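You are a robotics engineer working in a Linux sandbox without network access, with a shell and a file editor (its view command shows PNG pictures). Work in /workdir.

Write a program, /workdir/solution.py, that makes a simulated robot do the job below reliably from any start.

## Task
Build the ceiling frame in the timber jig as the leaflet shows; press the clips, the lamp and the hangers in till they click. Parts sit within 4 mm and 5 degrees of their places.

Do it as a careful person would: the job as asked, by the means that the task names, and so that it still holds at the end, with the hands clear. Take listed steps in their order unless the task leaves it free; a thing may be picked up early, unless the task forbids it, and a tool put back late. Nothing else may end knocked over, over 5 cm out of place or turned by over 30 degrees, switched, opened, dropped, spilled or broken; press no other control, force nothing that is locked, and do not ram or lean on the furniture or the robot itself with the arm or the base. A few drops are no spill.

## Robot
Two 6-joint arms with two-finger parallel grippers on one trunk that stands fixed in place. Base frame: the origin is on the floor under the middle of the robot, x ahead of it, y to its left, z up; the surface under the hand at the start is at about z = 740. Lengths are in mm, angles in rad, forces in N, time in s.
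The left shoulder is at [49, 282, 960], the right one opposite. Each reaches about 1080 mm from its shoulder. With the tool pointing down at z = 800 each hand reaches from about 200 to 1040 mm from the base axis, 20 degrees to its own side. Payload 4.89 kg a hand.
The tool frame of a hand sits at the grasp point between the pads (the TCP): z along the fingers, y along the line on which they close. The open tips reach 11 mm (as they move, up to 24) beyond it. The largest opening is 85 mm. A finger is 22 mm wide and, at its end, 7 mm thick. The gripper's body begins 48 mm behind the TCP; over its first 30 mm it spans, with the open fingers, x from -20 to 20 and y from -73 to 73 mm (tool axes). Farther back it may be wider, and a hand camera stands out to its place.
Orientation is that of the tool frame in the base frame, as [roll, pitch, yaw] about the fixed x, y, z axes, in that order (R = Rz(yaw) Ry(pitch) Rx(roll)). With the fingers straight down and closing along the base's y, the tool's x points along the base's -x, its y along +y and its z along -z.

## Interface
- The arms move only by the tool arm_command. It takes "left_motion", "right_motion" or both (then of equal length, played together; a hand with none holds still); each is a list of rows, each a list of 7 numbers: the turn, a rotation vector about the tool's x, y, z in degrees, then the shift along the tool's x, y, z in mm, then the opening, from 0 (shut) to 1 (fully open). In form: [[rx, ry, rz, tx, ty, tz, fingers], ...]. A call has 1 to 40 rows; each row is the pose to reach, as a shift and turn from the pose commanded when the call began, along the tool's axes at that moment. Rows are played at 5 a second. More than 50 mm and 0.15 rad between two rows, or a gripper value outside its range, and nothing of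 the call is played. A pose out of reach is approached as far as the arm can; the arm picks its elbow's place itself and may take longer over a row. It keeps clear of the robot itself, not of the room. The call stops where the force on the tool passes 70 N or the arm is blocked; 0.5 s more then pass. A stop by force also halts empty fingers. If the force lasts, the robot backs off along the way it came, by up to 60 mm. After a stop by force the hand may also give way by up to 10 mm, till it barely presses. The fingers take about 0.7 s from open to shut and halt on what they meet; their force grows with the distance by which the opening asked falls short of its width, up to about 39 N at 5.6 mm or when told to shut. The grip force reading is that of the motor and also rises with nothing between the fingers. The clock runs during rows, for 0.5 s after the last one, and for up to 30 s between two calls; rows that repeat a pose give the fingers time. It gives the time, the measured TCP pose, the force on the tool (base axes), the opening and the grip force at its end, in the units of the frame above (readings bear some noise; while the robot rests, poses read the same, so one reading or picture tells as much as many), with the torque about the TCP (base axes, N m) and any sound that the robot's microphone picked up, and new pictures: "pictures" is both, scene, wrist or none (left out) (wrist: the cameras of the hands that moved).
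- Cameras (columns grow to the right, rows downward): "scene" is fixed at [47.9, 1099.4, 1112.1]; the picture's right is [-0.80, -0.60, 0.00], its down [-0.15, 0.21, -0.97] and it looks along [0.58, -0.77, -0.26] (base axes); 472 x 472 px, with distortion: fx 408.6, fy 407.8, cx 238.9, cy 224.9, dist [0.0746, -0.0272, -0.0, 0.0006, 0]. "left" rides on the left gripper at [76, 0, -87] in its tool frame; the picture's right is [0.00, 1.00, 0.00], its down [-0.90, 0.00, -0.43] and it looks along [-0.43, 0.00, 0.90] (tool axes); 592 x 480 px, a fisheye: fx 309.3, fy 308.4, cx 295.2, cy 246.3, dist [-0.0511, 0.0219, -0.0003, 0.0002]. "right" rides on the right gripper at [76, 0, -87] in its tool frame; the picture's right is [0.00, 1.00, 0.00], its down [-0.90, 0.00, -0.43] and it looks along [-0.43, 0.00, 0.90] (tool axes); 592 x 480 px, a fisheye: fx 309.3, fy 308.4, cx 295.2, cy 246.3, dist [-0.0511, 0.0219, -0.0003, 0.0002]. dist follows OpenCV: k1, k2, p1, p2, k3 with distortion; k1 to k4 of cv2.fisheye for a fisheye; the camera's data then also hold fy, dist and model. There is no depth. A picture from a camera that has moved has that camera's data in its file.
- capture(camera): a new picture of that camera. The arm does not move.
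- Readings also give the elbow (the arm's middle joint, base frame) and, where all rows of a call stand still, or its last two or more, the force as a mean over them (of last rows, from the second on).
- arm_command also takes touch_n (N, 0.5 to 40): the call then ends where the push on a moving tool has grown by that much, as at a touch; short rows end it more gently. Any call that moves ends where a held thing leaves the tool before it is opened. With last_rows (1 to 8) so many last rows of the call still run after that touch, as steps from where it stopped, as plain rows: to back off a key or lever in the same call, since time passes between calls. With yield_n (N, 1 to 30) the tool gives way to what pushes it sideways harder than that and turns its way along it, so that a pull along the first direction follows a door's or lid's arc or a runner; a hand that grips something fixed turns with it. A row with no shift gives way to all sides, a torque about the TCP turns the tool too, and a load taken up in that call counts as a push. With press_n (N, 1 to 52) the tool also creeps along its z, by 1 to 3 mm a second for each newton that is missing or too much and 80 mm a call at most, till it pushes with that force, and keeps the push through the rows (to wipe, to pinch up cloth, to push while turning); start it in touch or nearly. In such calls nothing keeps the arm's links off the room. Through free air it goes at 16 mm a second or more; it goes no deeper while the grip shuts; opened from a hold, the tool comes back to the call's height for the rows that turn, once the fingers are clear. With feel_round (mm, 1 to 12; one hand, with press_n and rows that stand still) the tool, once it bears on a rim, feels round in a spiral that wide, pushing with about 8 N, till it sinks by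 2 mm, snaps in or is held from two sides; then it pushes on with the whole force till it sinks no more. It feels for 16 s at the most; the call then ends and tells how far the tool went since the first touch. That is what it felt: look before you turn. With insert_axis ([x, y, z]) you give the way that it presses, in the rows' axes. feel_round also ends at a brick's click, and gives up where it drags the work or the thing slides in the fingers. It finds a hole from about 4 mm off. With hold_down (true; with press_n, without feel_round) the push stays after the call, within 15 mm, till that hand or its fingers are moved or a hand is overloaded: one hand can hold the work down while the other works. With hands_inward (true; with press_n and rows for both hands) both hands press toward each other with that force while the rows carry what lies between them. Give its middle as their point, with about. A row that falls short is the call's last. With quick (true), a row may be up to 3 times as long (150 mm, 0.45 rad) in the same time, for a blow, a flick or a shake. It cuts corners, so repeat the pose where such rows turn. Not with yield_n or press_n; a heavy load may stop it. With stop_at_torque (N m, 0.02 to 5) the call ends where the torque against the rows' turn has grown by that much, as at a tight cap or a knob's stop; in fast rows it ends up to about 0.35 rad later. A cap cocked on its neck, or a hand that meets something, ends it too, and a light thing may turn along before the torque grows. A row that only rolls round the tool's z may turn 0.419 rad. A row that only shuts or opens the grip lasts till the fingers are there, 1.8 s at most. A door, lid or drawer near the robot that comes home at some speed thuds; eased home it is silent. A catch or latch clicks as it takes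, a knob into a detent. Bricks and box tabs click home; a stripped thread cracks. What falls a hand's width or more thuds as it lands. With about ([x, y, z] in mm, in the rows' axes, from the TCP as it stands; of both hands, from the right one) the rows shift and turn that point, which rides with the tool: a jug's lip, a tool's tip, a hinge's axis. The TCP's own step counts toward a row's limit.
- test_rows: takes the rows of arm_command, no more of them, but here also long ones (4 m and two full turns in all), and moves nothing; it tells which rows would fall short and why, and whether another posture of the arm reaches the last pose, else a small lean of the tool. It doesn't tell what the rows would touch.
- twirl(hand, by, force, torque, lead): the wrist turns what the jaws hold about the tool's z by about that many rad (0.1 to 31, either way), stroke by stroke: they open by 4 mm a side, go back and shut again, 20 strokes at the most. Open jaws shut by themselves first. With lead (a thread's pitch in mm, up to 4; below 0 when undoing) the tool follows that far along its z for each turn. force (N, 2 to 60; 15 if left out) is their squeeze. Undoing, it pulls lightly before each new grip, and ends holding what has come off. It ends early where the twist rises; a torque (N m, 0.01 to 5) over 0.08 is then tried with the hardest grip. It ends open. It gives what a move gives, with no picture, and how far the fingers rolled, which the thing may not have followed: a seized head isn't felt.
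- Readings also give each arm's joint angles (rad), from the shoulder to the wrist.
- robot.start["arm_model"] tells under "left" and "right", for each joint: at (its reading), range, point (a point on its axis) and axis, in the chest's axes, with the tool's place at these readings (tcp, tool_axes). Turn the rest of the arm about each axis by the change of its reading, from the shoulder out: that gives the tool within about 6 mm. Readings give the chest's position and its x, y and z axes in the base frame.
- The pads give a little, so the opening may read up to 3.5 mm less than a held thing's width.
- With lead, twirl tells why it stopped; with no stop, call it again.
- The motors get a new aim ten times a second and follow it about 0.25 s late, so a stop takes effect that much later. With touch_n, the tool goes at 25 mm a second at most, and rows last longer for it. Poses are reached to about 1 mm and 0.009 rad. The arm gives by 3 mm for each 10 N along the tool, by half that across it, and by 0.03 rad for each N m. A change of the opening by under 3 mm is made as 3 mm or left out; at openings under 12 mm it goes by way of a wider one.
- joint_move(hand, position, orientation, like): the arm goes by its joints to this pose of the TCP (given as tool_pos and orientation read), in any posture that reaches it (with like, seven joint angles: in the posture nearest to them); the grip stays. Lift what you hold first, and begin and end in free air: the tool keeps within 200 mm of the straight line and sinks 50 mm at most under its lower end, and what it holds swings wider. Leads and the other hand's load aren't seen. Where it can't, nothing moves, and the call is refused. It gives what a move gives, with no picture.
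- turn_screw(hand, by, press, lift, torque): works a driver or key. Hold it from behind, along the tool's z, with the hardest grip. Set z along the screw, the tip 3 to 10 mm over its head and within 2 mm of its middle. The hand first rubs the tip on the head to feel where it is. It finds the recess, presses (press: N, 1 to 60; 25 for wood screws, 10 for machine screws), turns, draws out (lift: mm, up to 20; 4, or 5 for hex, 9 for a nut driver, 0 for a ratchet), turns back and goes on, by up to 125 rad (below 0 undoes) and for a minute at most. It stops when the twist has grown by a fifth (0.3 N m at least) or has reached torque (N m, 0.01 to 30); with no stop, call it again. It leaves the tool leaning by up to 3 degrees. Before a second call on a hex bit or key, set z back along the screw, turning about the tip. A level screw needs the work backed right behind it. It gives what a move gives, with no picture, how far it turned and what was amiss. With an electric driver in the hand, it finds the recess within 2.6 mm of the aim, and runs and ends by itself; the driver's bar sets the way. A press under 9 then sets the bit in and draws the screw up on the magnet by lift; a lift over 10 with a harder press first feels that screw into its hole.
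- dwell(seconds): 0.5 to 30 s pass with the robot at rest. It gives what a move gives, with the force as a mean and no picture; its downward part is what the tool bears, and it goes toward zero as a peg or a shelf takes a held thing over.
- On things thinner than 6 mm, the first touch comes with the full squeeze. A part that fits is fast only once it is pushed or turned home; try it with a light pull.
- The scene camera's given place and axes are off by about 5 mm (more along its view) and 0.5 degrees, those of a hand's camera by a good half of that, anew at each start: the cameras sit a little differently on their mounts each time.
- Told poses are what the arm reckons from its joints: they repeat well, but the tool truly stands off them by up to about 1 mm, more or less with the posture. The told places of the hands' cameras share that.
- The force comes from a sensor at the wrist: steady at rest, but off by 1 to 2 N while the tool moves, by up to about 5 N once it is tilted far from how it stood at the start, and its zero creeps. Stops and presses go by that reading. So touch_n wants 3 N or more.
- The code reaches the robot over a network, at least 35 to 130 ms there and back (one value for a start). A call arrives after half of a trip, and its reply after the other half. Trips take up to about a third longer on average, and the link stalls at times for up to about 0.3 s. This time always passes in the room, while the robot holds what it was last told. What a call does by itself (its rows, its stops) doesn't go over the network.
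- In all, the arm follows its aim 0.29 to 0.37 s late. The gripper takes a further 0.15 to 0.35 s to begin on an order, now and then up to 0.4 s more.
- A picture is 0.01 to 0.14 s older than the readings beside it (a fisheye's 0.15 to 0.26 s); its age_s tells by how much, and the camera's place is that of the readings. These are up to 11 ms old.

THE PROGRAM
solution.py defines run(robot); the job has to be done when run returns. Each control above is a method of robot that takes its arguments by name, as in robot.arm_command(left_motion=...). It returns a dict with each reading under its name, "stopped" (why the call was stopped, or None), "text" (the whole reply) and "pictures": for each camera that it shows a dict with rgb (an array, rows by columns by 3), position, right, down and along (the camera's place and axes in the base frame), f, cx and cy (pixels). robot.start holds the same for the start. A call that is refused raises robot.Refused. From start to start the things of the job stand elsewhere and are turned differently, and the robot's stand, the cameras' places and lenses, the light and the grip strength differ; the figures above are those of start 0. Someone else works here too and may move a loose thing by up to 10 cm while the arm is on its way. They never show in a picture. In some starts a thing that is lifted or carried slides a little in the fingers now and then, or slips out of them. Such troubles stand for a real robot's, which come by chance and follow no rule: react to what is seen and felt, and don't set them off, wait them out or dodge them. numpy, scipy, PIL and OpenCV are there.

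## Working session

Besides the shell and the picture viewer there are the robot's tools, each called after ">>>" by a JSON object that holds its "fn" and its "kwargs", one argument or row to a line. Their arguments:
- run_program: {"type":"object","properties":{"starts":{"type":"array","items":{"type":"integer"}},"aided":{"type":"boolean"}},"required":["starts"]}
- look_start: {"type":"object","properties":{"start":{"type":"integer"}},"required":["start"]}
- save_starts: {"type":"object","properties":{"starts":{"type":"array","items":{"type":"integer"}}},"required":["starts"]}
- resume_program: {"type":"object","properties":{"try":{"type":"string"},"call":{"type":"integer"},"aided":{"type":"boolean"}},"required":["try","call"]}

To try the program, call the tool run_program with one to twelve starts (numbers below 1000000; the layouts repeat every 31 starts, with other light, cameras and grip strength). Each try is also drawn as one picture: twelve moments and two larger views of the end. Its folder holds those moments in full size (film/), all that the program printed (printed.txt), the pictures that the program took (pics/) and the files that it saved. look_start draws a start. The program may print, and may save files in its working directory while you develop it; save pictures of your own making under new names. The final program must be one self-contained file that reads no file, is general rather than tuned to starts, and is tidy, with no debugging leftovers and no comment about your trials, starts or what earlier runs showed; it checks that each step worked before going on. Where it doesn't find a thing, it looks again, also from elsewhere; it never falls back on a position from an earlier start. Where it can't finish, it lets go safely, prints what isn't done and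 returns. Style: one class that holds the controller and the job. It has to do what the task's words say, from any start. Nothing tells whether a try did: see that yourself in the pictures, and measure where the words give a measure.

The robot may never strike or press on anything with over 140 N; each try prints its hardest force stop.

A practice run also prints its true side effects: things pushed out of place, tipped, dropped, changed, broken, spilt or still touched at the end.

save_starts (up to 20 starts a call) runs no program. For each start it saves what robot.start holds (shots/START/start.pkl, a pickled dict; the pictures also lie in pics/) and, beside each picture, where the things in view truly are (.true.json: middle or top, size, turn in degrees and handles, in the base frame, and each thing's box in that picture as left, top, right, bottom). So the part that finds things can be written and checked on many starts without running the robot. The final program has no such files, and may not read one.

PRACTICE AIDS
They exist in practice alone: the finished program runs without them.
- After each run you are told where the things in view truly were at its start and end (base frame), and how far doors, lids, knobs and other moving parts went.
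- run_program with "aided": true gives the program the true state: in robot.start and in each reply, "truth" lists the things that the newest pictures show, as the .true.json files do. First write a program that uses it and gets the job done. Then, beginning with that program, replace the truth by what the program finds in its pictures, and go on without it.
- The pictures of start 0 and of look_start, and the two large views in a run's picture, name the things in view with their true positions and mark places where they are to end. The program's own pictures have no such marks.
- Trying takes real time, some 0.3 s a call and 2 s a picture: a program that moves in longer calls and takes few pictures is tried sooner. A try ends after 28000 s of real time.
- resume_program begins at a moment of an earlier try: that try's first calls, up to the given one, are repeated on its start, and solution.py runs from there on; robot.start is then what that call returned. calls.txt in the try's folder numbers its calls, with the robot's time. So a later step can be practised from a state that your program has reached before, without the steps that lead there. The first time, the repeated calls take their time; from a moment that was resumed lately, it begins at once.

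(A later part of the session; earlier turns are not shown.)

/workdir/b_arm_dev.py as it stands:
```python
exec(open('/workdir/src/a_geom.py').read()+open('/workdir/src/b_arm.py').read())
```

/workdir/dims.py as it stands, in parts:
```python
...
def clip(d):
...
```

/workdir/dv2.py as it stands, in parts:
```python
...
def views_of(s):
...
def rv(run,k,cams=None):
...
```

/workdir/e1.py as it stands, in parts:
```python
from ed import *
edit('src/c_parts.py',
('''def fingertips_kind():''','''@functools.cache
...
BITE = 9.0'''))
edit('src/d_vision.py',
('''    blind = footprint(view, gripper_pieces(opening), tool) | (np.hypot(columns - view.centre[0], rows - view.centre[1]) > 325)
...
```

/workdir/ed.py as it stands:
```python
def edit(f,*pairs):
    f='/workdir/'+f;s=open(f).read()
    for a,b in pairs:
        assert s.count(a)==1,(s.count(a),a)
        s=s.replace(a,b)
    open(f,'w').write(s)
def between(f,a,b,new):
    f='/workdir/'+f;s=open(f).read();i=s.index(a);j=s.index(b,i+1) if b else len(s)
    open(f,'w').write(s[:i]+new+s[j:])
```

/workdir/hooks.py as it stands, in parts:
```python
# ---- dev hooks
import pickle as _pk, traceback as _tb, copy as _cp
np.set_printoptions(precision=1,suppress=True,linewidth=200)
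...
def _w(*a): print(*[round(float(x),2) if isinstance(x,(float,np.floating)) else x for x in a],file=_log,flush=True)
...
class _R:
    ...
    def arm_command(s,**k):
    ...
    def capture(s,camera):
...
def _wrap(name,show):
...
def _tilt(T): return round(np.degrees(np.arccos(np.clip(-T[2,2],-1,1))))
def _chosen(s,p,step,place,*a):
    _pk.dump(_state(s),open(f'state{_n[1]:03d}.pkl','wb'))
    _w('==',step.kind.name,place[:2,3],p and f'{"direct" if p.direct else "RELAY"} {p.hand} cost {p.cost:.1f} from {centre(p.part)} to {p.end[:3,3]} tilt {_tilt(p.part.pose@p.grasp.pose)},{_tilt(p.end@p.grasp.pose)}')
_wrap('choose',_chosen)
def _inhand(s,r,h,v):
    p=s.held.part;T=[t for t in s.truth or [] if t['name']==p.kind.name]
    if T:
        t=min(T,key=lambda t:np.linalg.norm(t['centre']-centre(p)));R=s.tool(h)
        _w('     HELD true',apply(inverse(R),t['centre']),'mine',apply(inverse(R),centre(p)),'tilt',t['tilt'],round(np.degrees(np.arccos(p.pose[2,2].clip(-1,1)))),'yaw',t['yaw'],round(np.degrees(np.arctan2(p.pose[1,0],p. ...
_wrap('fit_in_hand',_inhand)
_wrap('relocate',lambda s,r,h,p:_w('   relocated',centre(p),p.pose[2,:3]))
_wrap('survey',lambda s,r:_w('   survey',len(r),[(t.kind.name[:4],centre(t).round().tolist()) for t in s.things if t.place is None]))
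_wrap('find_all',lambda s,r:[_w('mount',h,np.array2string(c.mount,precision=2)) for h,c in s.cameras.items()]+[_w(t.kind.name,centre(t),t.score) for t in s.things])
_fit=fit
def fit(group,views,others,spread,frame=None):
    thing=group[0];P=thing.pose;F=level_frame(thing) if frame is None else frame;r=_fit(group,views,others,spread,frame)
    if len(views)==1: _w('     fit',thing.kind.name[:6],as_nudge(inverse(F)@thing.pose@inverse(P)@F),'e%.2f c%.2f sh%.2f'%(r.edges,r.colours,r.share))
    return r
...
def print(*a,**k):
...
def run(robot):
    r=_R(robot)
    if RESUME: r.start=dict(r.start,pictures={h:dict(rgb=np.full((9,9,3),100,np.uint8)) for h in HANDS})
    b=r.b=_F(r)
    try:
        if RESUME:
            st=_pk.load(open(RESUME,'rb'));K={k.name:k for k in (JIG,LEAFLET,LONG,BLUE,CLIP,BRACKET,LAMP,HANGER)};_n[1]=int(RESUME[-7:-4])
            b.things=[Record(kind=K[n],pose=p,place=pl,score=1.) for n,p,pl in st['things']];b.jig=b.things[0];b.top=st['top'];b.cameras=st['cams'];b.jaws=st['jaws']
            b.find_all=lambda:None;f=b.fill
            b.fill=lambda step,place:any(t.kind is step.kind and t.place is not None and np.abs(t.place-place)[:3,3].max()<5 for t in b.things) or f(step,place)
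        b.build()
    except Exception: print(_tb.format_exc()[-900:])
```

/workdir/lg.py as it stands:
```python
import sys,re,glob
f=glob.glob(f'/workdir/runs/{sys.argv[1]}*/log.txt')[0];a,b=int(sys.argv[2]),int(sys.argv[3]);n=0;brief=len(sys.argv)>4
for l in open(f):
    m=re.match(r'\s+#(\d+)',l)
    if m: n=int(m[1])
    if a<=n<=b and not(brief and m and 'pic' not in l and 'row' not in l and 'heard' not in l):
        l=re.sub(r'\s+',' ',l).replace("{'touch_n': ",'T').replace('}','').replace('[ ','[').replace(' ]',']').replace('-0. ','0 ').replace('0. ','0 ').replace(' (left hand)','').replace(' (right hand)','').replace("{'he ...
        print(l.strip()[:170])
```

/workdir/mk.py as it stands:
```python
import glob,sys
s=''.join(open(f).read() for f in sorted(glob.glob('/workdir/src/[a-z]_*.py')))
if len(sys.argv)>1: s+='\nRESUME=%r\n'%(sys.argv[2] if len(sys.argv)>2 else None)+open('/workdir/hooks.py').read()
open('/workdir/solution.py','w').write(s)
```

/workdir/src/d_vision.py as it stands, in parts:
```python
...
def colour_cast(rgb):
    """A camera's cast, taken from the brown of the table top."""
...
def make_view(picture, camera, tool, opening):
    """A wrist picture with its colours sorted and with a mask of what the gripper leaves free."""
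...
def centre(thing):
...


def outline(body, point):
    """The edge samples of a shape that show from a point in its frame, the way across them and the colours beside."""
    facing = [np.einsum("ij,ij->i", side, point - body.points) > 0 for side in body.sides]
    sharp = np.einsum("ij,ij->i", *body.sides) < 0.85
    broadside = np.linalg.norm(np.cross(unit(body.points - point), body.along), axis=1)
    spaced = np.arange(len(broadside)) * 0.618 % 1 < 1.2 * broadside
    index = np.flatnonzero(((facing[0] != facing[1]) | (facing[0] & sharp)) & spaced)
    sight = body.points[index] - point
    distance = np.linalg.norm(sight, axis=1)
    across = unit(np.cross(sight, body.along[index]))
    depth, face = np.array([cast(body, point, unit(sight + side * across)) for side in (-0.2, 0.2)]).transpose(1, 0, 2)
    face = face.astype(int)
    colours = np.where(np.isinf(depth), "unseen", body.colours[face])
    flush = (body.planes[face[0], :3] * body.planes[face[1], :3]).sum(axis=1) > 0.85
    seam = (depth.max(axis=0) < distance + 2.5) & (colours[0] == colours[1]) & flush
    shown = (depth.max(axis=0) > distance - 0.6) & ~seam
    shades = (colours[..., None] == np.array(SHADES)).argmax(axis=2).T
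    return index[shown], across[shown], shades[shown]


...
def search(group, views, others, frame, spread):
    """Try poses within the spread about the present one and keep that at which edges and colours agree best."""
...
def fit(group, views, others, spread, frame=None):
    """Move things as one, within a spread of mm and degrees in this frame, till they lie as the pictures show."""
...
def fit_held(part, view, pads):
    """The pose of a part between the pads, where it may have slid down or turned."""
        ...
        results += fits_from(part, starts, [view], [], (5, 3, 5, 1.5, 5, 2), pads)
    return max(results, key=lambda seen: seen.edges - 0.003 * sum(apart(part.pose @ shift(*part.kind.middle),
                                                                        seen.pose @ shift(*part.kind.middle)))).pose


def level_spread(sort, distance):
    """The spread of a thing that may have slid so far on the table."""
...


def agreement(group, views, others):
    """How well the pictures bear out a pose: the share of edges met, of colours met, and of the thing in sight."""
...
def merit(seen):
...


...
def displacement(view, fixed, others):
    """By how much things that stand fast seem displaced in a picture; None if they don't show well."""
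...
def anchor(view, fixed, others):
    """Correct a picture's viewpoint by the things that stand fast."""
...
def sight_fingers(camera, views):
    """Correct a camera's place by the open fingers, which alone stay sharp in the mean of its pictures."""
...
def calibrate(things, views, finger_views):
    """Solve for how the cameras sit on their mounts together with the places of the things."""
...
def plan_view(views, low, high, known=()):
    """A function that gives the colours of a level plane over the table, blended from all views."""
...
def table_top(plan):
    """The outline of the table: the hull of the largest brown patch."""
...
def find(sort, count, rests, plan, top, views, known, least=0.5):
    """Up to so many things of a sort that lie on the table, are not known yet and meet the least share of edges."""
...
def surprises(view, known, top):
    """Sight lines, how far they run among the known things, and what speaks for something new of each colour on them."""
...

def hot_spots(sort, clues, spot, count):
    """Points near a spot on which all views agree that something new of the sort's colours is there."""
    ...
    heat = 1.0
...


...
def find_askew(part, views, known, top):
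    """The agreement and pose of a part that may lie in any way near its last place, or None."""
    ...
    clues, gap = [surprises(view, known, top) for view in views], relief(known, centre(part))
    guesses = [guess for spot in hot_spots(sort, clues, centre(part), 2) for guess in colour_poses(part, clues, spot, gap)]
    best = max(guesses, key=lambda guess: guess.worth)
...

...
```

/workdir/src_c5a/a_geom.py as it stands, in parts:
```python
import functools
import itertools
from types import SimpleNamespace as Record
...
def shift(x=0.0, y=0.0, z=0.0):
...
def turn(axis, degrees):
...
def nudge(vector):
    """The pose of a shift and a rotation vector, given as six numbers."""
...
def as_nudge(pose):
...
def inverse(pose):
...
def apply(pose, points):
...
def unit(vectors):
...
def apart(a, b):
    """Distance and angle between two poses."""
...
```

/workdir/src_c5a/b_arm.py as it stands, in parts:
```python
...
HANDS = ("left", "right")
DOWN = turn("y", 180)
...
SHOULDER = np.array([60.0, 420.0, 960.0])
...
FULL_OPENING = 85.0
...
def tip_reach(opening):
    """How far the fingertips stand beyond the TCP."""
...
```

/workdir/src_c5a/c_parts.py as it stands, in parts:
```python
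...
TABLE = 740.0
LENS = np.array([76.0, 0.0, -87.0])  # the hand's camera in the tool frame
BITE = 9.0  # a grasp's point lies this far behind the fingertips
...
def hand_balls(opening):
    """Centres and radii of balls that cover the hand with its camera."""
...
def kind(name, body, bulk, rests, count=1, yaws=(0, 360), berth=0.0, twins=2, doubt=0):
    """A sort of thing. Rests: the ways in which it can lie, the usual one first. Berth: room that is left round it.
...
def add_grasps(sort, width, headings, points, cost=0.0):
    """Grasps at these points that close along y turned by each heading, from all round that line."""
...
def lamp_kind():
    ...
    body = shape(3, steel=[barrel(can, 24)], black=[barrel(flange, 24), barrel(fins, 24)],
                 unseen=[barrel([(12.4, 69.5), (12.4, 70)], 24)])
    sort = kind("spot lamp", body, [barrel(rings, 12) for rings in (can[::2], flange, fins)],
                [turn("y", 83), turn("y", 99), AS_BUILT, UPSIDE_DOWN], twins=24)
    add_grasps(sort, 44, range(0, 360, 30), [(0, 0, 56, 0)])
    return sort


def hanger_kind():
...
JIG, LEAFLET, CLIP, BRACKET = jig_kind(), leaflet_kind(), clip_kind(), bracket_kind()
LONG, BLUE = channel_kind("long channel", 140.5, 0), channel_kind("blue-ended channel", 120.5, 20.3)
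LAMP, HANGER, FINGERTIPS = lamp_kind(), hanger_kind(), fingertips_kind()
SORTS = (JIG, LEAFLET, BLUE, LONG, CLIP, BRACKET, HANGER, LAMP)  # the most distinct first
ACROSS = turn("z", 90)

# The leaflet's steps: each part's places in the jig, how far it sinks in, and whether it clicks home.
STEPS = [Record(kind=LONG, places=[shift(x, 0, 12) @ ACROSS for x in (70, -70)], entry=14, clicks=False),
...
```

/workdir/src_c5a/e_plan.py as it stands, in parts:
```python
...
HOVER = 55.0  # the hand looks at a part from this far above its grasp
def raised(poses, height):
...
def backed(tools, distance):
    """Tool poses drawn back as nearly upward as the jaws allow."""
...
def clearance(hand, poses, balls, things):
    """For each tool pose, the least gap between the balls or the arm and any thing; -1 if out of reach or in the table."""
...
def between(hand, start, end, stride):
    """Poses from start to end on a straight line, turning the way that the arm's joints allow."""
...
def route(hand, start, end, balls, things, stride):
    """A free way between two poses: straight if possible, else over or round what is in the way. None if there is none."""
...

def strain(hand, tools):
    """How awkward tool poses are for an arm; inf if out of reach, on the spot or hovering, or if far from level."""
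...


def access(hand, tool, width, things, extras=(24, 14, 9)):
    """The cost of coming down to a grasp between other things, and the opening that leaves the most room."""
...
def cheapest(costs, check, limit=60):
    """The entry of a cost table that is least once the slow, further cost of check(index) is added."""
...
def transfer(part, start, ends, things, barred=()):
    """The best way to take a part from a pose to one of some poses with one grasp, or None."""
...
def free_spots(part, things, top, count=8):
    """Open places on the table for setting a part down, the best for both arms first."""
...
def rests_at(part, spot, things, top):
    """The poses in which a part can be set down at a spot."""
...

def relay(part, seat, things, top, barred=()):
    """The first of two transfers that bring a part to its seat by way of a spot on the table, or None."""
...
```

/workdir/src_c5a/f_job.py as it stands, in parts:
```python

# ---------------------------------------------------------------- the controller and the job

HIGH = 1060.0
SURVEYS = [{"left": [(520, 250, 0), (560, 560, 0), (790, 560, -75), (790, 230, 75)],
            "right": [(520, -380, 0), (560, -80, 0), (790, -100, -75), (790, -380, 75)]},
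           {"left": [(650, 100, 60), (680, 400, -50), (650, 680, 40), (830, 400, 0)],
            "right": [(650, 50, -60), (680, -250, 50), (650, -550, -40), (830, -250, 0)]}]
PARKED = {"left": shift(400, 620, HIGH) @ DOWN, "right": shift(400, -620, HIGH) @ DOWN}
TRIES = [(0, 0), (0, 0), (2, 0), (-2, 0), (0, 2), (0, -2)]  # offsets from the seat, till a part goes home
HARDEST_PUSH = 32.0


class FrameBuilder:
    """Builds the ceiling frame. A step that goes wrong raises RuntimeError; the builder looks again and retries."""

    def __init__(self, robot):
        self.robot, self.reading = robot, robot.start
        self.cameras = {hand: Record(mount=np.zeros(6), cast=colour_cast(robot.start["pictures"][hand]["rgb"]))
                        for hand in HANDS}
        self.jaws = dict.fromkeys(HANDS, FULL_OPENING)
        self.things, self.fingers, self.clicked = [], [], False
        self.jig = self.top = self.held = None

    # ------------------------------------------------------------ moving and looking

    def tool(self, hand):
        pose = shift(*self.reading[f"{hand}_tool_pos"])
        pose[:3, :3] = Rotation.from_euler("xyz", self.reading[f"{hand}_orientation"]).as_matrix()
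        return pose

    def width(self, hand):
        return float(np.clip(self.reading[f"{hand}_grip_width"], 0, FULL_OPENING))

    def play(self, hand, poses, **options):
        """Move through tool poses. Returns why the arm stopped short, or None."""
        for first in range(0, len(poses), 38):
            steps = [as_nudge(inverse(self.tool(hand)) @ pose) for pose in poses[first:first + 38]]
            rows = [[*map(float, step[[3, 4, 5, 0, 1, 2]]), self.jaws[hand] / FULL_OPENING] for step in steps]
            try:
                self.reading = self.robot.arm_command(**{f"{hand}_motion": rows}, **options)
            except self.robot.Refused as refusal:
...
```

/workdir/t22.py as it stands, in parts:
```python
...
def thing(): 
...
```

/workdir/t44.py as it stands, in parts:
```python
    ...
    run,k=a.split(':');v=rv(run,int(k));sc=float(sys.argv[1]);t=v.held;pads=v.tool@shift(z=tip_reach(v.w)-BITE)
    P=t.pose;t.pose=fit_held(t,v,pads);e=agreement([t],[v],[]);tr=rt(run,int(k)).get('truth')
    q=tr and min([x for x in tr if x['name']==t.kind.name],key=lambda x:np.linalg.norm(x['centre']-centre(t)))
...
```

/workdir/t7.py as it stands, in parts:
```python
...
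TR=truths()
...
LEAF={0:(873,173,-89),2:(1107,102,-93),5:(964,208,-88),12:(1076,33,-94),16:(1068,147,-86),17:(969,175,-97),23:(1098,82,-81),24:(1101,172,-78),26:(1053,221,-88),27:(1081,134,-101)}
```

View /workdir/v/a.png

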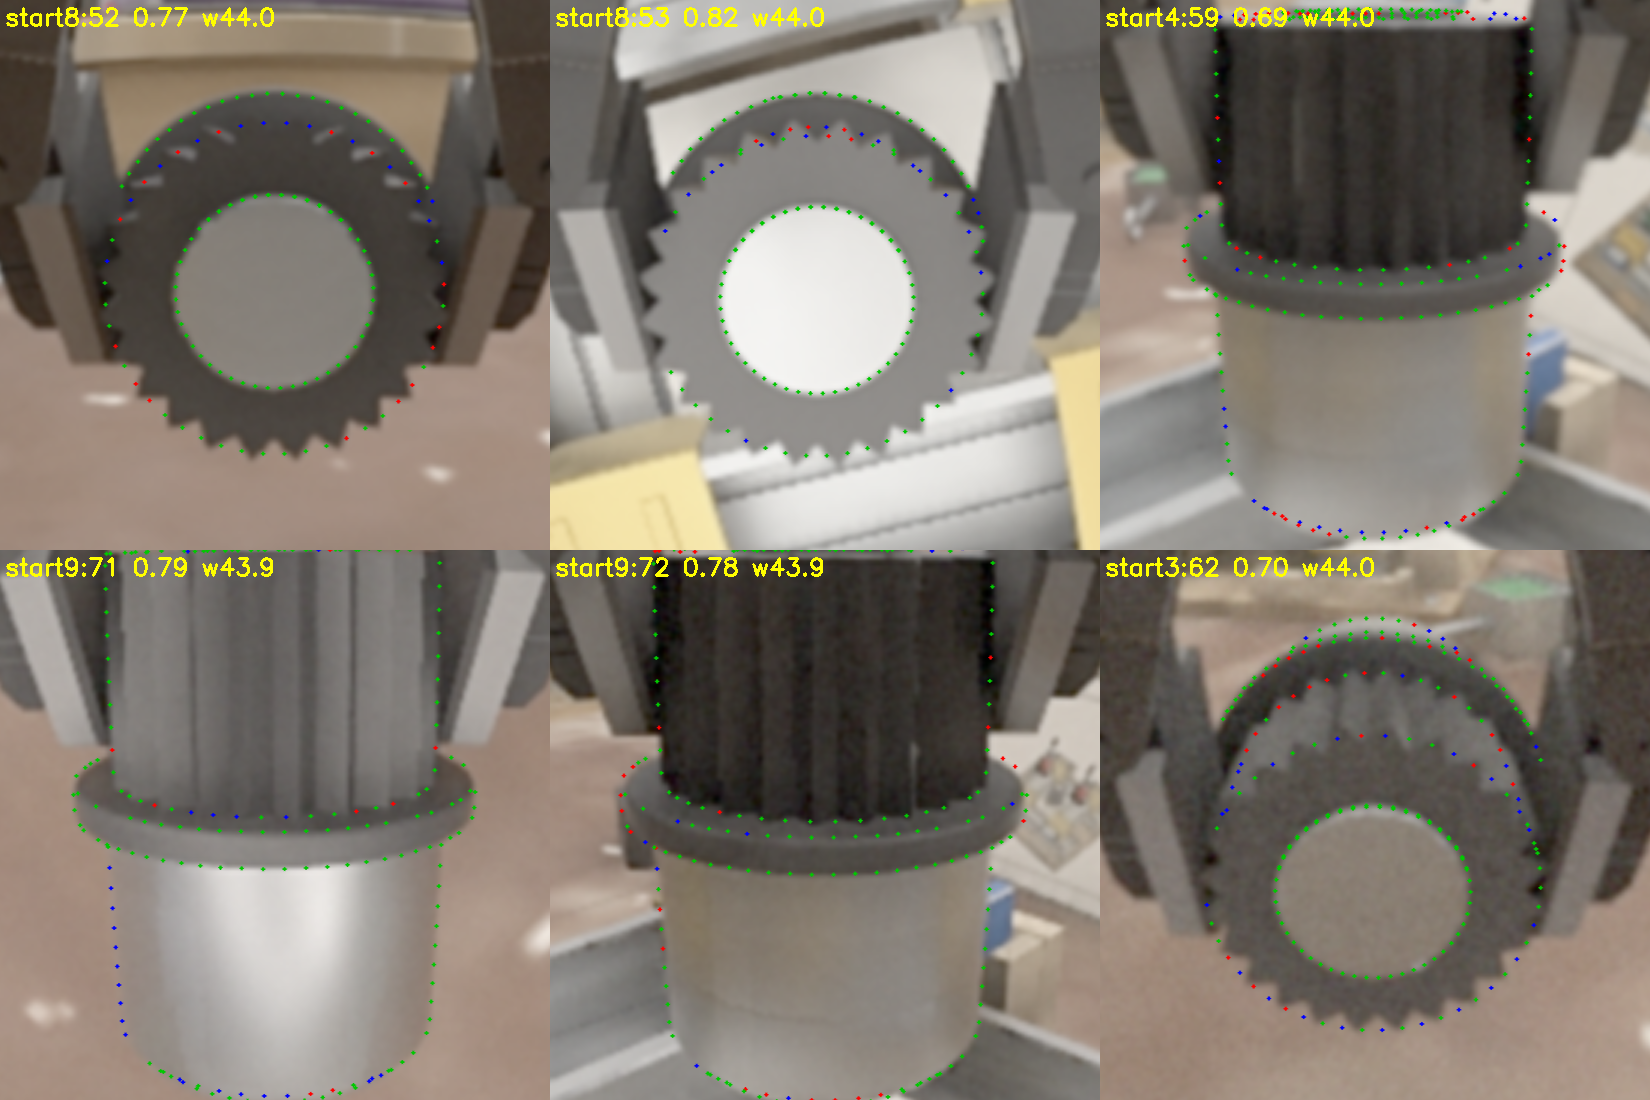

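```bash
cd /workdir && python - <<'E'
import glob,re,collections
D=collections.defaultdict(list)
for f in sorted(glob.glob('runs/01[23]*/log.txt')):
    for l in open(f):
        if l.startswith('=='): cur=l[3:12];D[cur].append('|')
        m=re.search(r'\* touch \[(.*)\]',l)
        if m: D[cur].append('%.0f'%float(m[1].split()[2]))
        if 'snap' in l: D[cur].append('S')
for k,v in D.items(): print(k,re.sub(r'(\| )+','|',' '.join(v)))
E
python lg.py 013_start4 228 262 | head -0; grep -n "== spot" runs/013_start9/log.txt; python lg.py 013_start9 340 366 | grep -v "fit\|HELD"
```

```text
long chan |6 5 6 5 12 7 7 7 1 |8 4 7 6 11 7 7 7 7 7 |0 |7 7 |7 6 |0 |5 5 4 4 4 3 4 4 5 5 -2 |0 |0 |-0 |1 |8 5 6 6 9 5 6 6 1 |7 7 7 6 10 6 6 6 6 6 5 5 |0 |-0
blue-ende |0 |-0 |0 |0 |1 |-0 |1 |2 |0 |-0
cross cli |2 S |2 S |2 S |1 S |3 S |2 S |1 S |2 S |2 S |2 S |2 S |2 S |1 S |1 S |2 S |2 S |1 S |2 S |11 10 9 8 -6 -4 -5 -5 |2 S |2 S
lamp brac |-1 |29 29 30 30 29 29 29 29 21 14 14 13 |-0 |-0 |19 -1
spot lamp |2 S |0 S |32 3 S
ceiling h |1 S |1 S |1 1 S 13 8 8 0 10 4 |-5 -5 -5 -5 -5 -5 |-5 -5 -5 -5 -5 -5 |-5 -5 -5 -5 -5 -5 |1 1 S ||
564:== spot lamp [0. 0.] direct right cost 5.0 from [ 701.4 -312.5  766.5] to [735.5 199.  760. ] tilt 38,45
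#340 t572 r 2 [733.2 197.6 858.1] F [-0.5 -0.6 -0.1] w 66.0
#341 t573 r 2 [733.1 197.7 858.2] F [-0.4 -0.4 0.3] w 66.0
#342 pic 69
* seated [0.8 1.1 0 0 0 -0.1] 0.73
== spot lamp [0 0.] direct right cost 5.0 from [701.4 -312.5 766.5] to [735.5 199. 760.] tilt 38,45
#343 t581 r 33 [681.4 -332.9 835.3] F [-1.3 -0.6 1.2] w 69.2
#344 pic 70
#345 t582 r 1 [679.7 -331. 825.2] F [-1.2 -0.5 1.7] w 69.2
#346 t585 r 5 T6 [680.7 -330.8 779.] F [-1.3 -0.5 1.6] w 69.2
#347 t587 r 1 [680.6 -330.8 779.] F [-1.1 -0.5 1.5] w 43.9
#348 t588 r 2 [680.7 -330.8 828.5] F [-1.3 -1.3 -0.4] w 43.9
#349 pic 71
#350 t597 r 38 [730.5 193.8 898.7] F [-1.9 -0.5 -0.1] w 43.9
#351 t598 r 2 [729.5 193.3 896.9] F [-1.8 -0.5 0.1] w 43.9
#352 pic 72
#353 t600 r 2 [730.4 194.7 887.1] F [-1.4 -0.8 0.3] w 43.9
#354 t601 r 3 T6 [730.5 195.9 875.5] F [-1.6 -0.8 0.4] w 43.9
#355 t603 r 19 T6 [730 195.5 857.4] F [-1.8 -0.8 0.3] w 43.9 row 9: touch
* touch [-0.3 0.4 32.5]
#356 t606 r 13 T13 [730.4 195.1 827.6] F [-2.5 -1.5 12.6] w 43.9
* touch [0.1 0 2.7]
#357 t608 r 6 [729.9 194.3 826.1] F [-5.2 -3.2 26.9] w 43.7 'snap'
#358 t610 r 3 [730.1 194.5 826.2] F [-3.6 -1.9 11.7] w 43.7
#359 t611 r 1 [730 194.4 826.2] F [-1.6 -1. 1.3] w 54.1
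#360 t612 r 2 [730.9 195.5 873.1] F [-1.6 -0.6 1.2] w 54.1
#361 t614 r 2 [731. 195.6 873.5] F [-1.8 -0.6 1.1] w 54.1
#362 pic 73
* seated [2.3 -0.8 0 0 0 -0.] 0.5
== ceiling hanger [0 75.] direct right cost 5.2 from [888.5 -303.9 756.] to [735.5 274. 792.3] tilt 45,45
#363 t622 r 33 [900.6 -292.2 823.3] F [-1.6 -0.4 1.3] w 56.7
#364 pic 74
#365 t623 r 1 [896.8 -293.6 815.5] F [-1.6 -0.6 1.9] w 56.7
#366 t625 r 5 T6 [896.1 -292.4 770.3] F [-1.5 -0.6 1.7] w 56.7Exception ignored on flushing sys.stdout:
BrokenPipeError: [Errno 32] Broken pipe
```

```bash
cd /workdir && export OMP_NUM_THREADS=1 OPENBLAS_NUM_THREADS=1 && python - <<'E'
from ed import *
edit('src/c_parts.py',('''    add_grasps(sort, 44, range(0, 360, 30), [(0, 0, 56, 0)])
''','''    add_grasps(sort, 44, range(0, 360, 30), [(0, 0, 56, 0)])
    for grasp in sort.grasps:  # the hand's camera tells little about a lamp that it sees end on
        grasp.cost += 4 if unit(apply(grasp.pose, LENS) - (0, 0, 70))[2] > 0.8 else 0
'''),('(12.4, 69.5), (12.4, 70)','(12, 69.5), (12, 70)'))
between('src/c_parts.py',"# The leaflet's steps",None,'''# The leaflet's steps: each part's places in the jig, how far it sinks in, and the shifts along the jig's x at which
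# to press it till it clicks.
STEPS = [Record(kind=LONG, places=[shift(x, 0, 12) @ ACROSS for x in (70, -70)], entry=14, presses=[]),
         Record(kind=BLUE, places=[shift(0, y, 39) for y in (75, -75)], entry=14, presses=[]),
         Record(kind=CLIP, places=[shift(x, y, 27.8) @ ACROSS for x in (70, -70) for y in (75, -75)],
                entry=39, presses=[0]),
         Record(kind=BRACKET, places=[shift(z=29.8) @ ACROSS], entry=39, presses=[]),
         Record(kind=LAMP, places=[shift(z=20)], entry=48, presses=[0]),
         Record(kind=HANGER, places=[shift(0, y, 52.3) for y in (75, -75)], entry=16, presses=[0, 2.5, -2.5, -5, 5])]
''')
between('src/d_vision.py','def hot_spots(','    own =','''def hot_spots(sort, clues, spot, reach, count):
    """Points within reach of a spot on which all views agree that something new of the sort's colours is there."""
    grid = np.stack(np.mgrid[-reach:reach + 1:8, -reach:reach + 1:8, 4:125:8], axis=3) + (*spot[:2], TABLE)
''')
edit('src/d_vision.py',('hot_spots(sort, clues, centre(part), 2)','hot_spots(sort, clues, centre(part), 200, 2)'),
('''    return max(results, key=lambda seen: seen.edges - 0.003 * sum(apart(part.pose @ shift(*part.kind.middle),
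                                                                        seen.pose @ shift(*part.kind.middle)))).pose
''','''    return max(results, key=lambda seen: seen.edges - 0.003 * sum(misfit(part.kind, part.pose, seen.pose)))
'''),
('''def outline(body, point):''','''def misfit(sort, pose, other):
    """Distance and angle between two poses of a thing, taken at its middle and with its symmetry in mind."""
    middle = shift(*sort.middle)
    return min((apart(pose @ middle, other @ twin @ middle) for twin in sort.twins), key=sum)


def rests_on_table(thing):
    return any(np.allclose(thing.pose[2], rest[2], atol=0.01) for rest in thing.kind.rests)


def outline(body, point):'''))
edit('t34.py',('fit_held(t,v,pads)','fit_held(t,v,pads).pose'));edit('t44.py',('fit_held(t,v,pads)','fit_held(t,v,pads).pose'))
open('src/f_job.py','w').write('''

# ---------------------------------------------------------------- the controller and the job

HIGH = 1060.0
SURVEYS = [{"left": [(520, 250, 0), (560, 560, 0), (790, 560, -75), (790, 230, 75)],
            "right": [(520, -380, 0), (560, -80, 0), (790, -100, -75), (790, -380, 75)]},
           {"left": [(650, 100, 60), (680, 400, -50), (650, 680, 40), (830, 400, 0)],
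            "right": [(650, 50, -60), (680, -250, 50), (650, -550, -40), (830, -250, 0)]}]
PARKED = {"left": shift(400, 620, HIGH) @ DOWN, "right": shift(400, -620, HIGH) @ DOWN}
TRIES = [(0, 0), (0, 0), (2, 0), (-2, 0), (0, 2), (0, -2)]  # offsets from the seat, till a part goes home
HARDEST_PUSH = 32.0


class FrameBuilder:
    """Builds the ceiling frame. A step that goes wrong raises RuntimeError; the builder looks again and retries."""

    def __init__(self, robot):
        self.robot, self.reading = robot, robot.start
        self.cameras = {hand: Record(mount=np.zeros(6), cast=colour_cast(robot.start["pictures"][hand]["rgb"]))
                        for hand in HANDS}
        self.jaws = dict.fromkeys(HANDS, FULL_OPENING)
        self.things, self.clicked = [], False
        self.jig = self.top = self.held = None

    # ------------------------------------------------------------ moving and looking

    def tool(self, hand):
        pose = shift(*self.reading[f"{hand}_tool_pos"])
        pose[:3, :3] = Rotation.from_euler("xyz", self.reading[f"{hand}_orientation"]).as_matrix()
        return pose

    def width(self, hand):
        return float(np.clip(self.reading[f"{hand}_grip_width"], 0, FULL_OPENING))

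    def play(self, hand, poses, **options):
        """Move through tool poses. Returns why the arm stopped short, or None."""
        for first in range(0, len(poses), 38):
            steps = [as_nudge(inverse(self.tool(hand)) @ pose) for pose in poses[first:first + 38]]
            rows = [[*map(float, step[[3, 4, 5, 0, 1, 2]]), self.jaws[hand] / FULL_OPENING] for step in steps]
            try:
                self.reading = self.robot.arm_command(**{f"{hand}_motion": rows}, **options)
            except self.robot.Refused as refusal:
                raise RuntimeError(f"the move was refused: {refusal}") from refusal
            self.clicked |= any(sound in str(self.reading.get("heard")) for sound in ("snap", "click"))
            if self.held and self.held.hand == hand:
                part = self.held.part
                part.pose = self.tool(hand) @ self.held.offset
                if self.width(hand) < self.held.width - 8 or "left the tool" in str(self.reading["stopped"]):
                    self.held, part.pose = None, raised(part.pose, TABLE - centre(part)[2])
                    raise RuntimeError("the part slipped out of the fingers")
            if self.reading["stopped"]:
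                return self.reading["stopped"]
        return None

    def line(self, hand, goal, stride=30.0, **options):
        return self.play(hand, between(hand, self.tool(hand), goal, stride), **options)

    def rise(self, hand, height, stride=30.0, **options):
        return self.line(hand, raised(self.tool(hand), height), stride, **options)

    def grip(self, hand, opening):
        self.jaws[hand] = min(opening, FULL_OPENING)
        self.play(hand, [self.tool(hand)])

    def others(self, part):
        return [thing for thing in self.things if thing is not part]

    def built(self):
        return [thing for thing in self.things if thing is self.jig or thing.place is not None]

    def travel(self, hand, goal):
        """Go to a pose by a free way, with the other hand out of the way, and come to rest there."""
        if goal is not PARKED[hand]:
            self.park(HANDS[hand == "left"])
        balls, things = hand_balls(round(max(self.jaws[hand], self.width(hand)))), self.things
        if self.held and self.held.hand == hand:
            load = apply(self.held.offset, self.held.part.kind.bulk.points)
            balls, things = np.vstack([balls, np.c_[load, np.zeros(len(load))]]), self.others(self.held.part)
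        poses = route(hand, self.tool(hand), goal, balls, things, 30.0 if self.held else 45.0)
        if poses is None:
            raise RuntimeError("no free way")
        stopped = self.play(hand, poses + [goal] * 2)
        if stopped or apart(self.tool(hand), goal)[0] > 8:
            raise RuntimeError(stopped or "the arm fell short")

    def park(self, hand):
        if apart(self.tool(hand), PARKED[hand])[0] > 20:
            self.travel(hand, PARKED[hand])

    def look(self, hand):
        picture = self.robot.capture(camera=hand)["pictures"][hand]
        return make_view(picture, self.cameras[hand], self.tool(hand), self.width(hand))

    def look_round(self, spot, hands):
        """Pictures of a spot from near by and from several sides."""
        views = []
        for hand, yaw in itertools.product(hands, (-70, 0, 70)):
            poses = lookouts(hand, spot, yaw, self.things)
            if len(poses) and len(views) < 3:
                self.jaws[hand] = FULL_OPENING
                with contextlib.suppress(RuntimeError):
                    self.travel(hand, poses[0])
                    views.append(self.look(hand))
                    anchor(views[-1], self.built(), self.things)
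        return views

    # ------------------------------------------------------------ finding the things

    def missing(self, sort):
        return sort.count - sum(thing.kind is sort for thing in self.things)

    def spot_things(self, views, fixed, least):
        """Add to the fixed things those that these pictures show lying on the table."""
        plan = plan_view(views, (250, -800), (1500, 1000), fixed)
        self.top, self.things = self.top if fixed else table_top(plan), list(fixed)
        for usual in (True, False):
            for sort in filter(self.missing, SORTS):
                rests = sort.rests[:1] if usual else sort.rests
                self.things += find(sort, self.missing(sort), rests, plan, self.top, views, self.things, least)

    def survey(self):
        """Look over the whole table, if need be from a second set of places, and find all that is not yet built."""
        views, fixed = [], self.built()
        for stations in SURVEYS:
            for hand in HANDS:
                self.jaws[hand] = FULL_OPENING
                for x, y, yaw in stations[hand]:
                    with contextlib.suppress(RuntimeError):
                        self.travel(hand, shift(x, y, HIGH) @ turn("z", yaw) @ DOWN)
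                        views.append(self.look(hand))
            if not fixed:
                fingers = [sight_fingers(camera, views) for camera in self.cameras.values()]
                for least in (0.35, 0.5):
                    self.spot_things(views, fixed, least)
                    calibrate([thing for thing in self.things if thing.kind not in (LEAFLET, LAMP)], views, fingers)
            else:
                self.spot_things(views, fixed, 0.5)
            if not any(map(self.missing, SORTS)):
                break
        if self.missing(JIG) or self.missing(LEAFLET):
            raise RuntimeError("the jig or the leaflet is not to be seen")
        self.jig = self.things[0]
        for sort in filter(self.missing, SORTS):
            clues = [surprises(view, self.things, self.top) for view in views]
            for spot in hot_spots(sort, clues, centre(self.jig), 680, 3):
                part = Record(kind=sort, pose=shift(*spot - sort.middle), place=None)
                if self.missing(sort) and self.relocate(part, HANDS[::1 if spot[1] > 0 else -1]):
                    self.things.append(part)

    def relocate(self, part, hands):
        """Find a part again that may have been moved or may have fallen. Returns whether it was found."""
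        spot, others = np.r_[centre(part)[:2], TABLE + 30], self.others(part)
        views = self.look_round(spot, hands)
        if len(views) < 2:
            return False
        plan = plan_view(views, spot[:2] - 240, spot[:2] + 240, others)
        results = [Record(**vars(agreement([found], views, others)), pose=found.pose)
                   for found in find(part.kind, 1, part.kind.rests, plan, self.top, views, others)]
        if not results or results[0].edges < 0.8:
            askew = find_askew(part, views, others, self.top)
            self.note("askew", askew and (apply(askew.pose, part.kind.middle), askew.pose[2, :3], askew.edges, askew.score), [r.edges for r in results])
            if askew and askew.edges > 0.5 and merit(askew) > max([0.45] + [merit(flat) + 0.05 for flat in results]):
                results = [askew]
        if results:
            part.pose = results[0].pose
        return bool(results)

    def jig_in_view(self, view):
        """The jig's pose as this picture shows it, with all that is seated in it."""
        error = displacement(view, self.built(), [self.held.part] if self.held else [])
        return self.jig.pose if error is None else error @ self.jig.pose

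    # ------------------------------------------------------------ handling a part

    def take(self, plan):
        """Look at a part from close by, grip it and lift it."""
        hand, part, grasp = plan.hand, plan.part, plan.grasp
        self.jaws[hand] = access(hand, part.pose @ grasp.pose, grasp.width, self.others(part))[1]
        self.travel(hand, backed(part.pose @ grasp.pose, HOVER))
        spread = level_spread(part.kind, 13) if rests_on_table(part) else (5, 5, 3, 2, 2, 3)
        seen = fit([part], [self.look(hand)], self.things, spread)
        if seen.edges < 0.45 or seen.score < 0.45:
            raise RuntimeError("the part is not where it was")
        tool = part.pose @ grasp.pose
        cost, self.jaws[hand] = access(hand, tool, grasp.width, self.others(part))
        if np.isinf(cost):
            raise RuntimeError("no room for the fingers")
        self.line(hand, backed(tool, HOVER - 10))
        if self.line(hand, tool, 10.0, touch_n=6) and apart(self.tool(hand), tool)[0] > 4:
            raise RuntimeError("the fingers met something")
        self.grip(hand, 0)
        if abs(self.width(hand) - grasp.width) > 4:
            raise RuntimeError("the grasp missed")
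        squared = nudge(as_nudge(inverse(self.tool(hand)) @ tool) * (1, 0, 1, 0, 1, 0))
        self.held = Record(part=part, hand=hand, offset=squared @ inverse(grasp.pose), width=grasp.width)
        if not rests_on_table(part) and self.rise(hand, 30, 5.0, touch_n=12):
            self.held = None
            raise RuntimeError("the part is caught")
        if self.rise(hand, 50):
            raise RuntimeError("the lift was stopped")
        self.fit_in_hand(hand, self.look(hand))

    def fit_in_hand(self, hand, view):
        """See how the part lies in the fingers now."""
        part, tool = self.held.part, self.tool(hand)
        part.pose = fit_held(part, view, tool @ shift(z=tip_reach(self.width(hand)) - BITE)).pose
        self.held.offset = inverse(tool) @ part.pose

    def hover(self, hand, pose, height):
        """Bring the held part over a pose, allowing for any slide in the fingers. Returns a picture from there."""
        for _ in range(3):
            self.travel(hand, raised(pose @ inverse(self.held.offset), height))
            view = self.look(hand)
            self.fit_in_hand(hand, view)
            distance, angle = apart(self.held.part.pose, raised(pose, height))
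            if distance < 8 and angle < 4:
                break
        opening = min(round(self.width(hand) + 8), FULL_OPENING)
        if clearance(hand, pose @ inverse(self.held.offset), hand_balls(opening), self.others(self.held.part))[0] < 0:
            raise RuntimeError("no room for the hand with this hold")
        return view

    def let_go(self, hand):
        self.held = None
        self.grip(hand, max(self.jaws[hand], self.width(hand) + 10))
        self.line(hand, backed(self.tool(hand), HOVER))

    def lay_down(self, hand, pose):
        """Carry the held part to a pose on the table, lower it till it is borne, and let go."""
        part = self.held.part
        self.hover(hand, pose, 40)
        tool = pose @ inverse(self.held.offset)
        self.line(hand, raised(tool, 18))
        self.line(hand, raised(tool, -20), 4.0, touch_n=4)
        part.pose = pose
        self.let_go(hand)

    def free_hand(self, hand):
        """Set down what the hand holds, on a free spot if it can, else right below; open it and draw it clear."""
        for pose in resting_places(self.held, self.things, self.top)[:3] if self.held else []:
            with contextlib.suppress(RuntimeError):
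                if self.held:
                    return self.lay_down(hand, pose)
        with contextlib.suppress(RuntimeError):
            if self.held:
                self.rise(hand, TABLE + 30 - self.tool(hand)[2, 3], 5.0, touch_n=4)
        with contextlib.suppress(RuntimeError):
            self.let_go(hand)

    def press(self, hand, tool):
        """Push the held part down till it clicks or the push is as hard as it may be, then ease off."""
        idle, aim = self.reading[f"{hand}_ft_force"][2], self.tool(hand)[2, 3]
        for depth in (aim - tool[2, 3] + 9, 4, 4, 4, 4, 4):
            self.rise(hand, -depth, 2.0)
            aim -= depth
            hard = self.reading[f"{hand}_ft_force"][2] - idle > HARDEST_PUSH
            if self.clicked or hard or self.tool(hand)[2, 3] < tool[2, 3] - 6:
                break
        self.rise(hand, self.tool(hand)[2, 3] - aim, 4.0)

    def lower(self, hand, tool, step):
        """Lower the held part into its seat and press it home. If that fails, draw it out. Returns whether it sits."""
        self.clicked = False
        self.line(hand, raised(tool, step.entry + 14), 10.0)
        self.line(hand, raised(tool, step.entry + 3), 5.0, touch_n=6)
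        for force in (6, 13):
            self.line(hand, raised(tool, -5), 3.0, touch_n=force)
            height = self.tool(hand)[2, 3] - tool[2, 3]
            self.note("touch", (self.tool(hand) - tool)[:3, 3])
            if height < 2.5 and not step.presses:
                return True
            if height < 6 and step.presses:
                for aside in step.presses:
                    if aside and not self.clicked:
                        self.line(hand, shift(*aside * self.jig.pose[:3, 0]) @ raised(tool, height), 1.0, touch_n=10)
                    if not self.clicked:
                        self.press(hand, tool)
                break
        for depth in (6, step.entry + 10):
            if not self.clicked:
                self.rise(hand, max(tool[2, 3] + depth - self.tool(hand)[2, 3], 4), 2.0 if depth < 8 else 5.0)
        return self.clicked and height < 6

    def insert(self, plan, step):
        """Put the held part into its seat, let go and see that it sits."""
        hand, part = plan.hand, plan.part
        place = inverse(self.jig.pose) @ plan.end
        for offset in TRIES:
            jig = self.jig_in_view(self.hover(hand, plan.end, step.entry + 24))
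            distance, angle = apart(inverse(self.held.offset), plan.grasp.pose)
            if distance > 16 or angle > 14:
                raise RuntimeError("the part has slid too far in the fingers")
            if self.lower(hand, jig @ shift(*offset) @ place @ inverse(self.held.offset), step):
                break
        else:
            raise RuntimeError("the part does not go home")
        self.let_go(hand)
        self.play(hand, [self.tool(hand)] * 2)
        view = self.look(hand)
        jig = self.jig_in_view(view)
        part.pose = jig @ place
        seen = fit([part], [view], self.things, (5, 5, 0, 0, 0, 4))
        self.note("seated", as_nudge(inverse(jig @ place) @ part.pose), seen.edges)
        part.pose = self.jig.pose @ (place if step.presses else inverse(jig) @ part.pose)
        if step.presses:
            part.place = place
        elif seen.edges < 0.6 or not self.settle(part, step):
            raise RuntimeError("the part does not sit in its place")

    def note(self, *words):
        pass

    # ------------------------------------------------------------ the job

    def open_places(self, step):
        taken = [thing.place[:3, 3] for thing in self.built() if thing.kind is step.kind]
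        return [place for place in step.places if not any(np.allclose(place[:3, 3], spot, atol=1) for spot in taken)]

    def settle(self, part, step):
        """Count a part that needs no pressing as built if it lies in one of its places."""
        for place in [] if step.presses else self.open_places(step):
            if max(misfit(part.kind, part.pose, self.jig.pose @ place)) < 3:
                part.place = place
        return part.place is not None

    def choose(self, step, barred):
        """Which part to take next and how: straight to a seat if possible, else to a spot for a new grasp."""
        parts = [thing for thing in self.things if thing.kind is step.kind and thing.place is None]
        parts = [part for part in parts if not rests_on_table(part)] or parts
        for direct, place in itertools.product((True, False), self.open_places(step)):
            seat = self.jig.pose @ place
            plans = [transfer(part, part.pose, seat @ step.kind.twins, self.things, barred) if direct
                     else relay(part, seat, self.things, self.top, barred) for part in parts]
            if any(plans):
                plan = min(filter(None, plans), key=lambda plan: plan.cost)
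                plan.direct = direct
                return plan
        return None

    def carry_out(self, step):
        """Seat all parts of one step."""
        failed = []
        for _ in range(10 + 3 * len(step.places)):
            if not self.open_places(step):
                return
            plan = self.choose(step, [key for key in failed if failed.count(key) > 1])
            if plan is None:
                if None in failed:
                    break
                failed = [None]
                self.survey()
                continue
            try:
                self.take(plan)
                if plan.direct:
                    self.insert(plan, step)
                    failed = []
                else:
                    self.lay_down(plan.hand, plan.end)
            except RuntimeError as trouble:
                print(f"{step.kind.name}: {trouble}; looking again")
                failed.append(plan.key)
                self.free_hand(plan.hand)
                if not self.relocate(plan.part, HANDS[::1 if plan.hand == "left" else -1]):
                    self.survey()
                for part in [thing for thing in self.things if thing.kind is step.kind and thing.place is None]:
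                    self.settle(part, step)
        if self.open_places(step):
            raise RuntimeError(f"a {step.kind.name} could not be seated")

    def build(self):
        try:
            for hand in HANDS:
                self.rise(hand, HIGH - self.tool(hand)[2, 3])
            self.survey()
            for step in STEPS:
                self.carry_out(step)
        except RuntimeError as trouble:
            print(f"Stopped: {trouble}. Not done:",
                  ", ".join(step.kind.name for step in STEPS for _ in self.open_places(step)))
        for hand in HANDS:
            with contextlib.suppress(RuntimeError):
                self.park(hand)


def run(robot):
    FrameBuilder(robot).build()
''')
edit('src/a_geom.py',('import functools\n','import contextlib\nimport functools\n'))
edit('src/e_plan.py',('def strain(hand','''def lookouts(hand, spot, yaw, things):
    """Free poses from which a hand, turned by so many degrees, sees a spot; the best first."""
    heading = np.degrees(np.arctan2(*(spot - SHOULDER * (1, 1 if hand == "left" else -1, 1))[1::-1]))
    poses = np.array([shift(*spot) @ turn("z", heading) @ turn("y", -lean) @ turn("x", yaw / 4) @ shift(z=distance)
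                      @ turn("z", yaw) @ DOWN for lean in (0, 15, 30, 45, 60) for distance in (160, 210, 280)])
    return poses[clearance(hand, poses, hand_balls(FULL_OPENING), things) > 25]


def strain(hand'''),
('def relay(part','''def resting_places(held, things, top):
    """The poses in which a part can be set down with the present hold, the easiest first."""
    others, results = [thing for thing in things if thing is not held.part], []
    for spot in free_spots(held.part, things, top):
        poses = rests_at(held.part, spot, things, top)
        tools = poses @ inverse(held.offset)
        costs = strain(held.hand, tools) + [apart(pose, held.part.pose)[0] / 100 for pose in poses]
        cost, index = cheapest(costs, lambda index: access(held.hand, tools[index], held.width, others, (14, 9))[0], 8)
        results += [(cost, poses[index])] if index else []
    return [pose for _, pose in sorted(results, key=lambda result: result[0])]


def relay(part'''))
edit('hooks.py',("def _chosen(s,p,step,place,*a):","def _chosen(s,p,step,*a):"),("step.kind.name,place[:2,3],p and","step.kind.name,p and"),
("lambda s,r,h,p:_w('   relocated',centre(p),p.pose[2,:3]))","lambda s,r,p,h:_w('   relocated',r,centre(p),p.pose[2,:3],'true',[(t['centre'],t['tilt']) for t in s.truth or [] if t['name']==p.kind.name and np.linalg.norm(t['centre']-centre(p))<120]))"),
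("_wrap('survey',lambda s,r:_w('   survey',len(r),[(t.kind.name[:4],centre(t).round().tolist()) for t in s.things if t.place is None]))\n_wrap('find_all',lambda s,r:[_w('mount',h,np.array2string(c.mount,precision=2)) for h,c in s.cameras.items()]+[_w(t.kind.name,centre(t),t.score) for t in s.things])",
 "_wrap('survey',lambda s,r:_w('   survey',[(t.kind.name[:4],*map(int,centre(t)[:2].round()),round(float(getattr(t,'score',0)),2)) for t in s.things if t.place is None],*[np.array2string(c.mount,precision=2) for c in s.cameras.values()]))"),
("    if len(views)==1: _w(","    if len(views)==1 and sys._getframe(1).f_code.co_name!='fits_from': _w("),("import pickle as _pk,","import sys, pickle as _pk,"),
("""def _inhand(s,r,h,v):
""","""_fh=fit_held
def fit_held(part,view,pads):
    r=_fh(part,view,pads);_w('     inhand',as_nudge(inverse(pads)@r.pose@inverse(part.pose)@pads),'e%.2f'%r.edges);return r
def _inhand(s,r,h,v):
"""),
("""            b.find_all=lambda:None;f=b.fill
            b.fill=lambda step,place:any(t.kind is step.kind and t.place is not None and np.abs(t.place-place)[:3,3].max()<5 for t in b.things) or f(step,place)
        b.build()
""","""            for step in STEPS: b.carry_out(step)
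            for h in HANDS: b.park(h)
        else: b.build()
"""))
E
cat > t11.py <<'E'
from dv2 import *
exec(open('src/f_job.py').read())
LEAF.update({1:(1033,104,-83)})
for a in sys.argv[1:]:
    t0=time.time()
    if '_' in a:
        s=int(a.split('start')[1])%31;V=[rv(a,k) for k in range(8)];c={h:Record(mount=np.zeros(6)) for h in HANDS}
        for v in V: v.camera=c[v.hand]
    else: s=int(a);V,c=views_of(s)
    b=FrameBuilder.__new__(FrameBuilder);b.top=None;FV=[sight_fingers(m,V) for m in c.values()];o=[];E=[]
    for least in (.35,.5):
        b.spot_things(V,[],least);calibrate([t for t in b.things if t.kind not in(LEAFLET,LAMP)],V,FV)
    known=b.things
    for t in known:
        K=t.kind;tr=[(c_,y) for n,c_,y,_ in TR[s] if n==K.name]+([(np.array(LEAF[s]),LEAF[s][2])] if K is LEAFLET and s in LEAF else [])
        p=centre(t);yaw=np.degrees(np.arctan2(t.pose[1,0],t.pose[0,0]));bad=False
        if tr:
            c_,y=min(tr,key=lambda a:np.linalg.norm(a[0][:2]-p[:2]));bad=np.linalg.norm(p[:2]-c_[:2])>6 or (K not in(LAMP,HANGER) and abs((yaw-y+90)%180-90)>2)
            if K in(CLIP,LONG,BLUE): E.append(p[:2]-c_[:2])
        if bad or t.score<.5: o.append(K.name[:3]+'%.0f'%(100*t.score)+('!(%.0f,%.0f)'%(*(p-c_)[:2],) if bad else ''))
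    if len(known)<14: o.append('MISSING')
    print(a,'%.0fs'%(time.time()-t0),*o,np.sqrt(np.mean(np.square(E))).round(1),flush=True);pickle.dump([(t.kind.name,t.pose) for t in known],open(f'v/found{s}.pkl','wb'))
E
python t11.py 013_start6 013_start7 013_start4 0 2 5 8 > o1 2>&1 & python t11.py 12 16 17 19 23 24 26 > o2 2>&1; wait; cat o1 o2
```

```text
013_start6 45s 0.9
013_start7 40s 1.0
013_start4 44s 1.1
0 54s 0.3
2 48s 1.2
5 48s 0.8
8 50s 0.9
12 48s 0.9
16 51s 1.1
17 48s 0.8
19 46s 0.6
23 47s 1.1
24 50s 0.8
26 49s 0.9
```

```bash
cd /workdir && python - <<'E'
from ed import *
edit('src/f_job.py',('''                        self.line(hand, shift(*aside * self.jig.pose[:3, 0]) @ raised(tool, height), 1.0, touch_n=10)
''','''                        self.line(hand, shift(*aside * self.jig.pose[:3, 0]) @ raised(tool, height + 2), 1.5)
'''),('''        for depth in (6, step.entry + 10):
            if not self.clicked:
                self.rise(hand, max(tool[2, 3] + depth - self.tool(hand)[2, 3], 4), 2.0 if depth < 8 else 5.0)
        return self.clicked and height < 6
''','''        for _ in range(3 if step.presses else 0):  # little by little, as the part may yet snap in
            if not self.clicked:
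                self.rise(hand, 3, 1.5)
        if not self.clicked:
            self.line(hand, raised(tool, step.entry + 12), 5.0)
        return self.clicked
'''))
E
python mk.py dev && python -c "import solution" && rm -f log.txt
```

```text
(no output)
```

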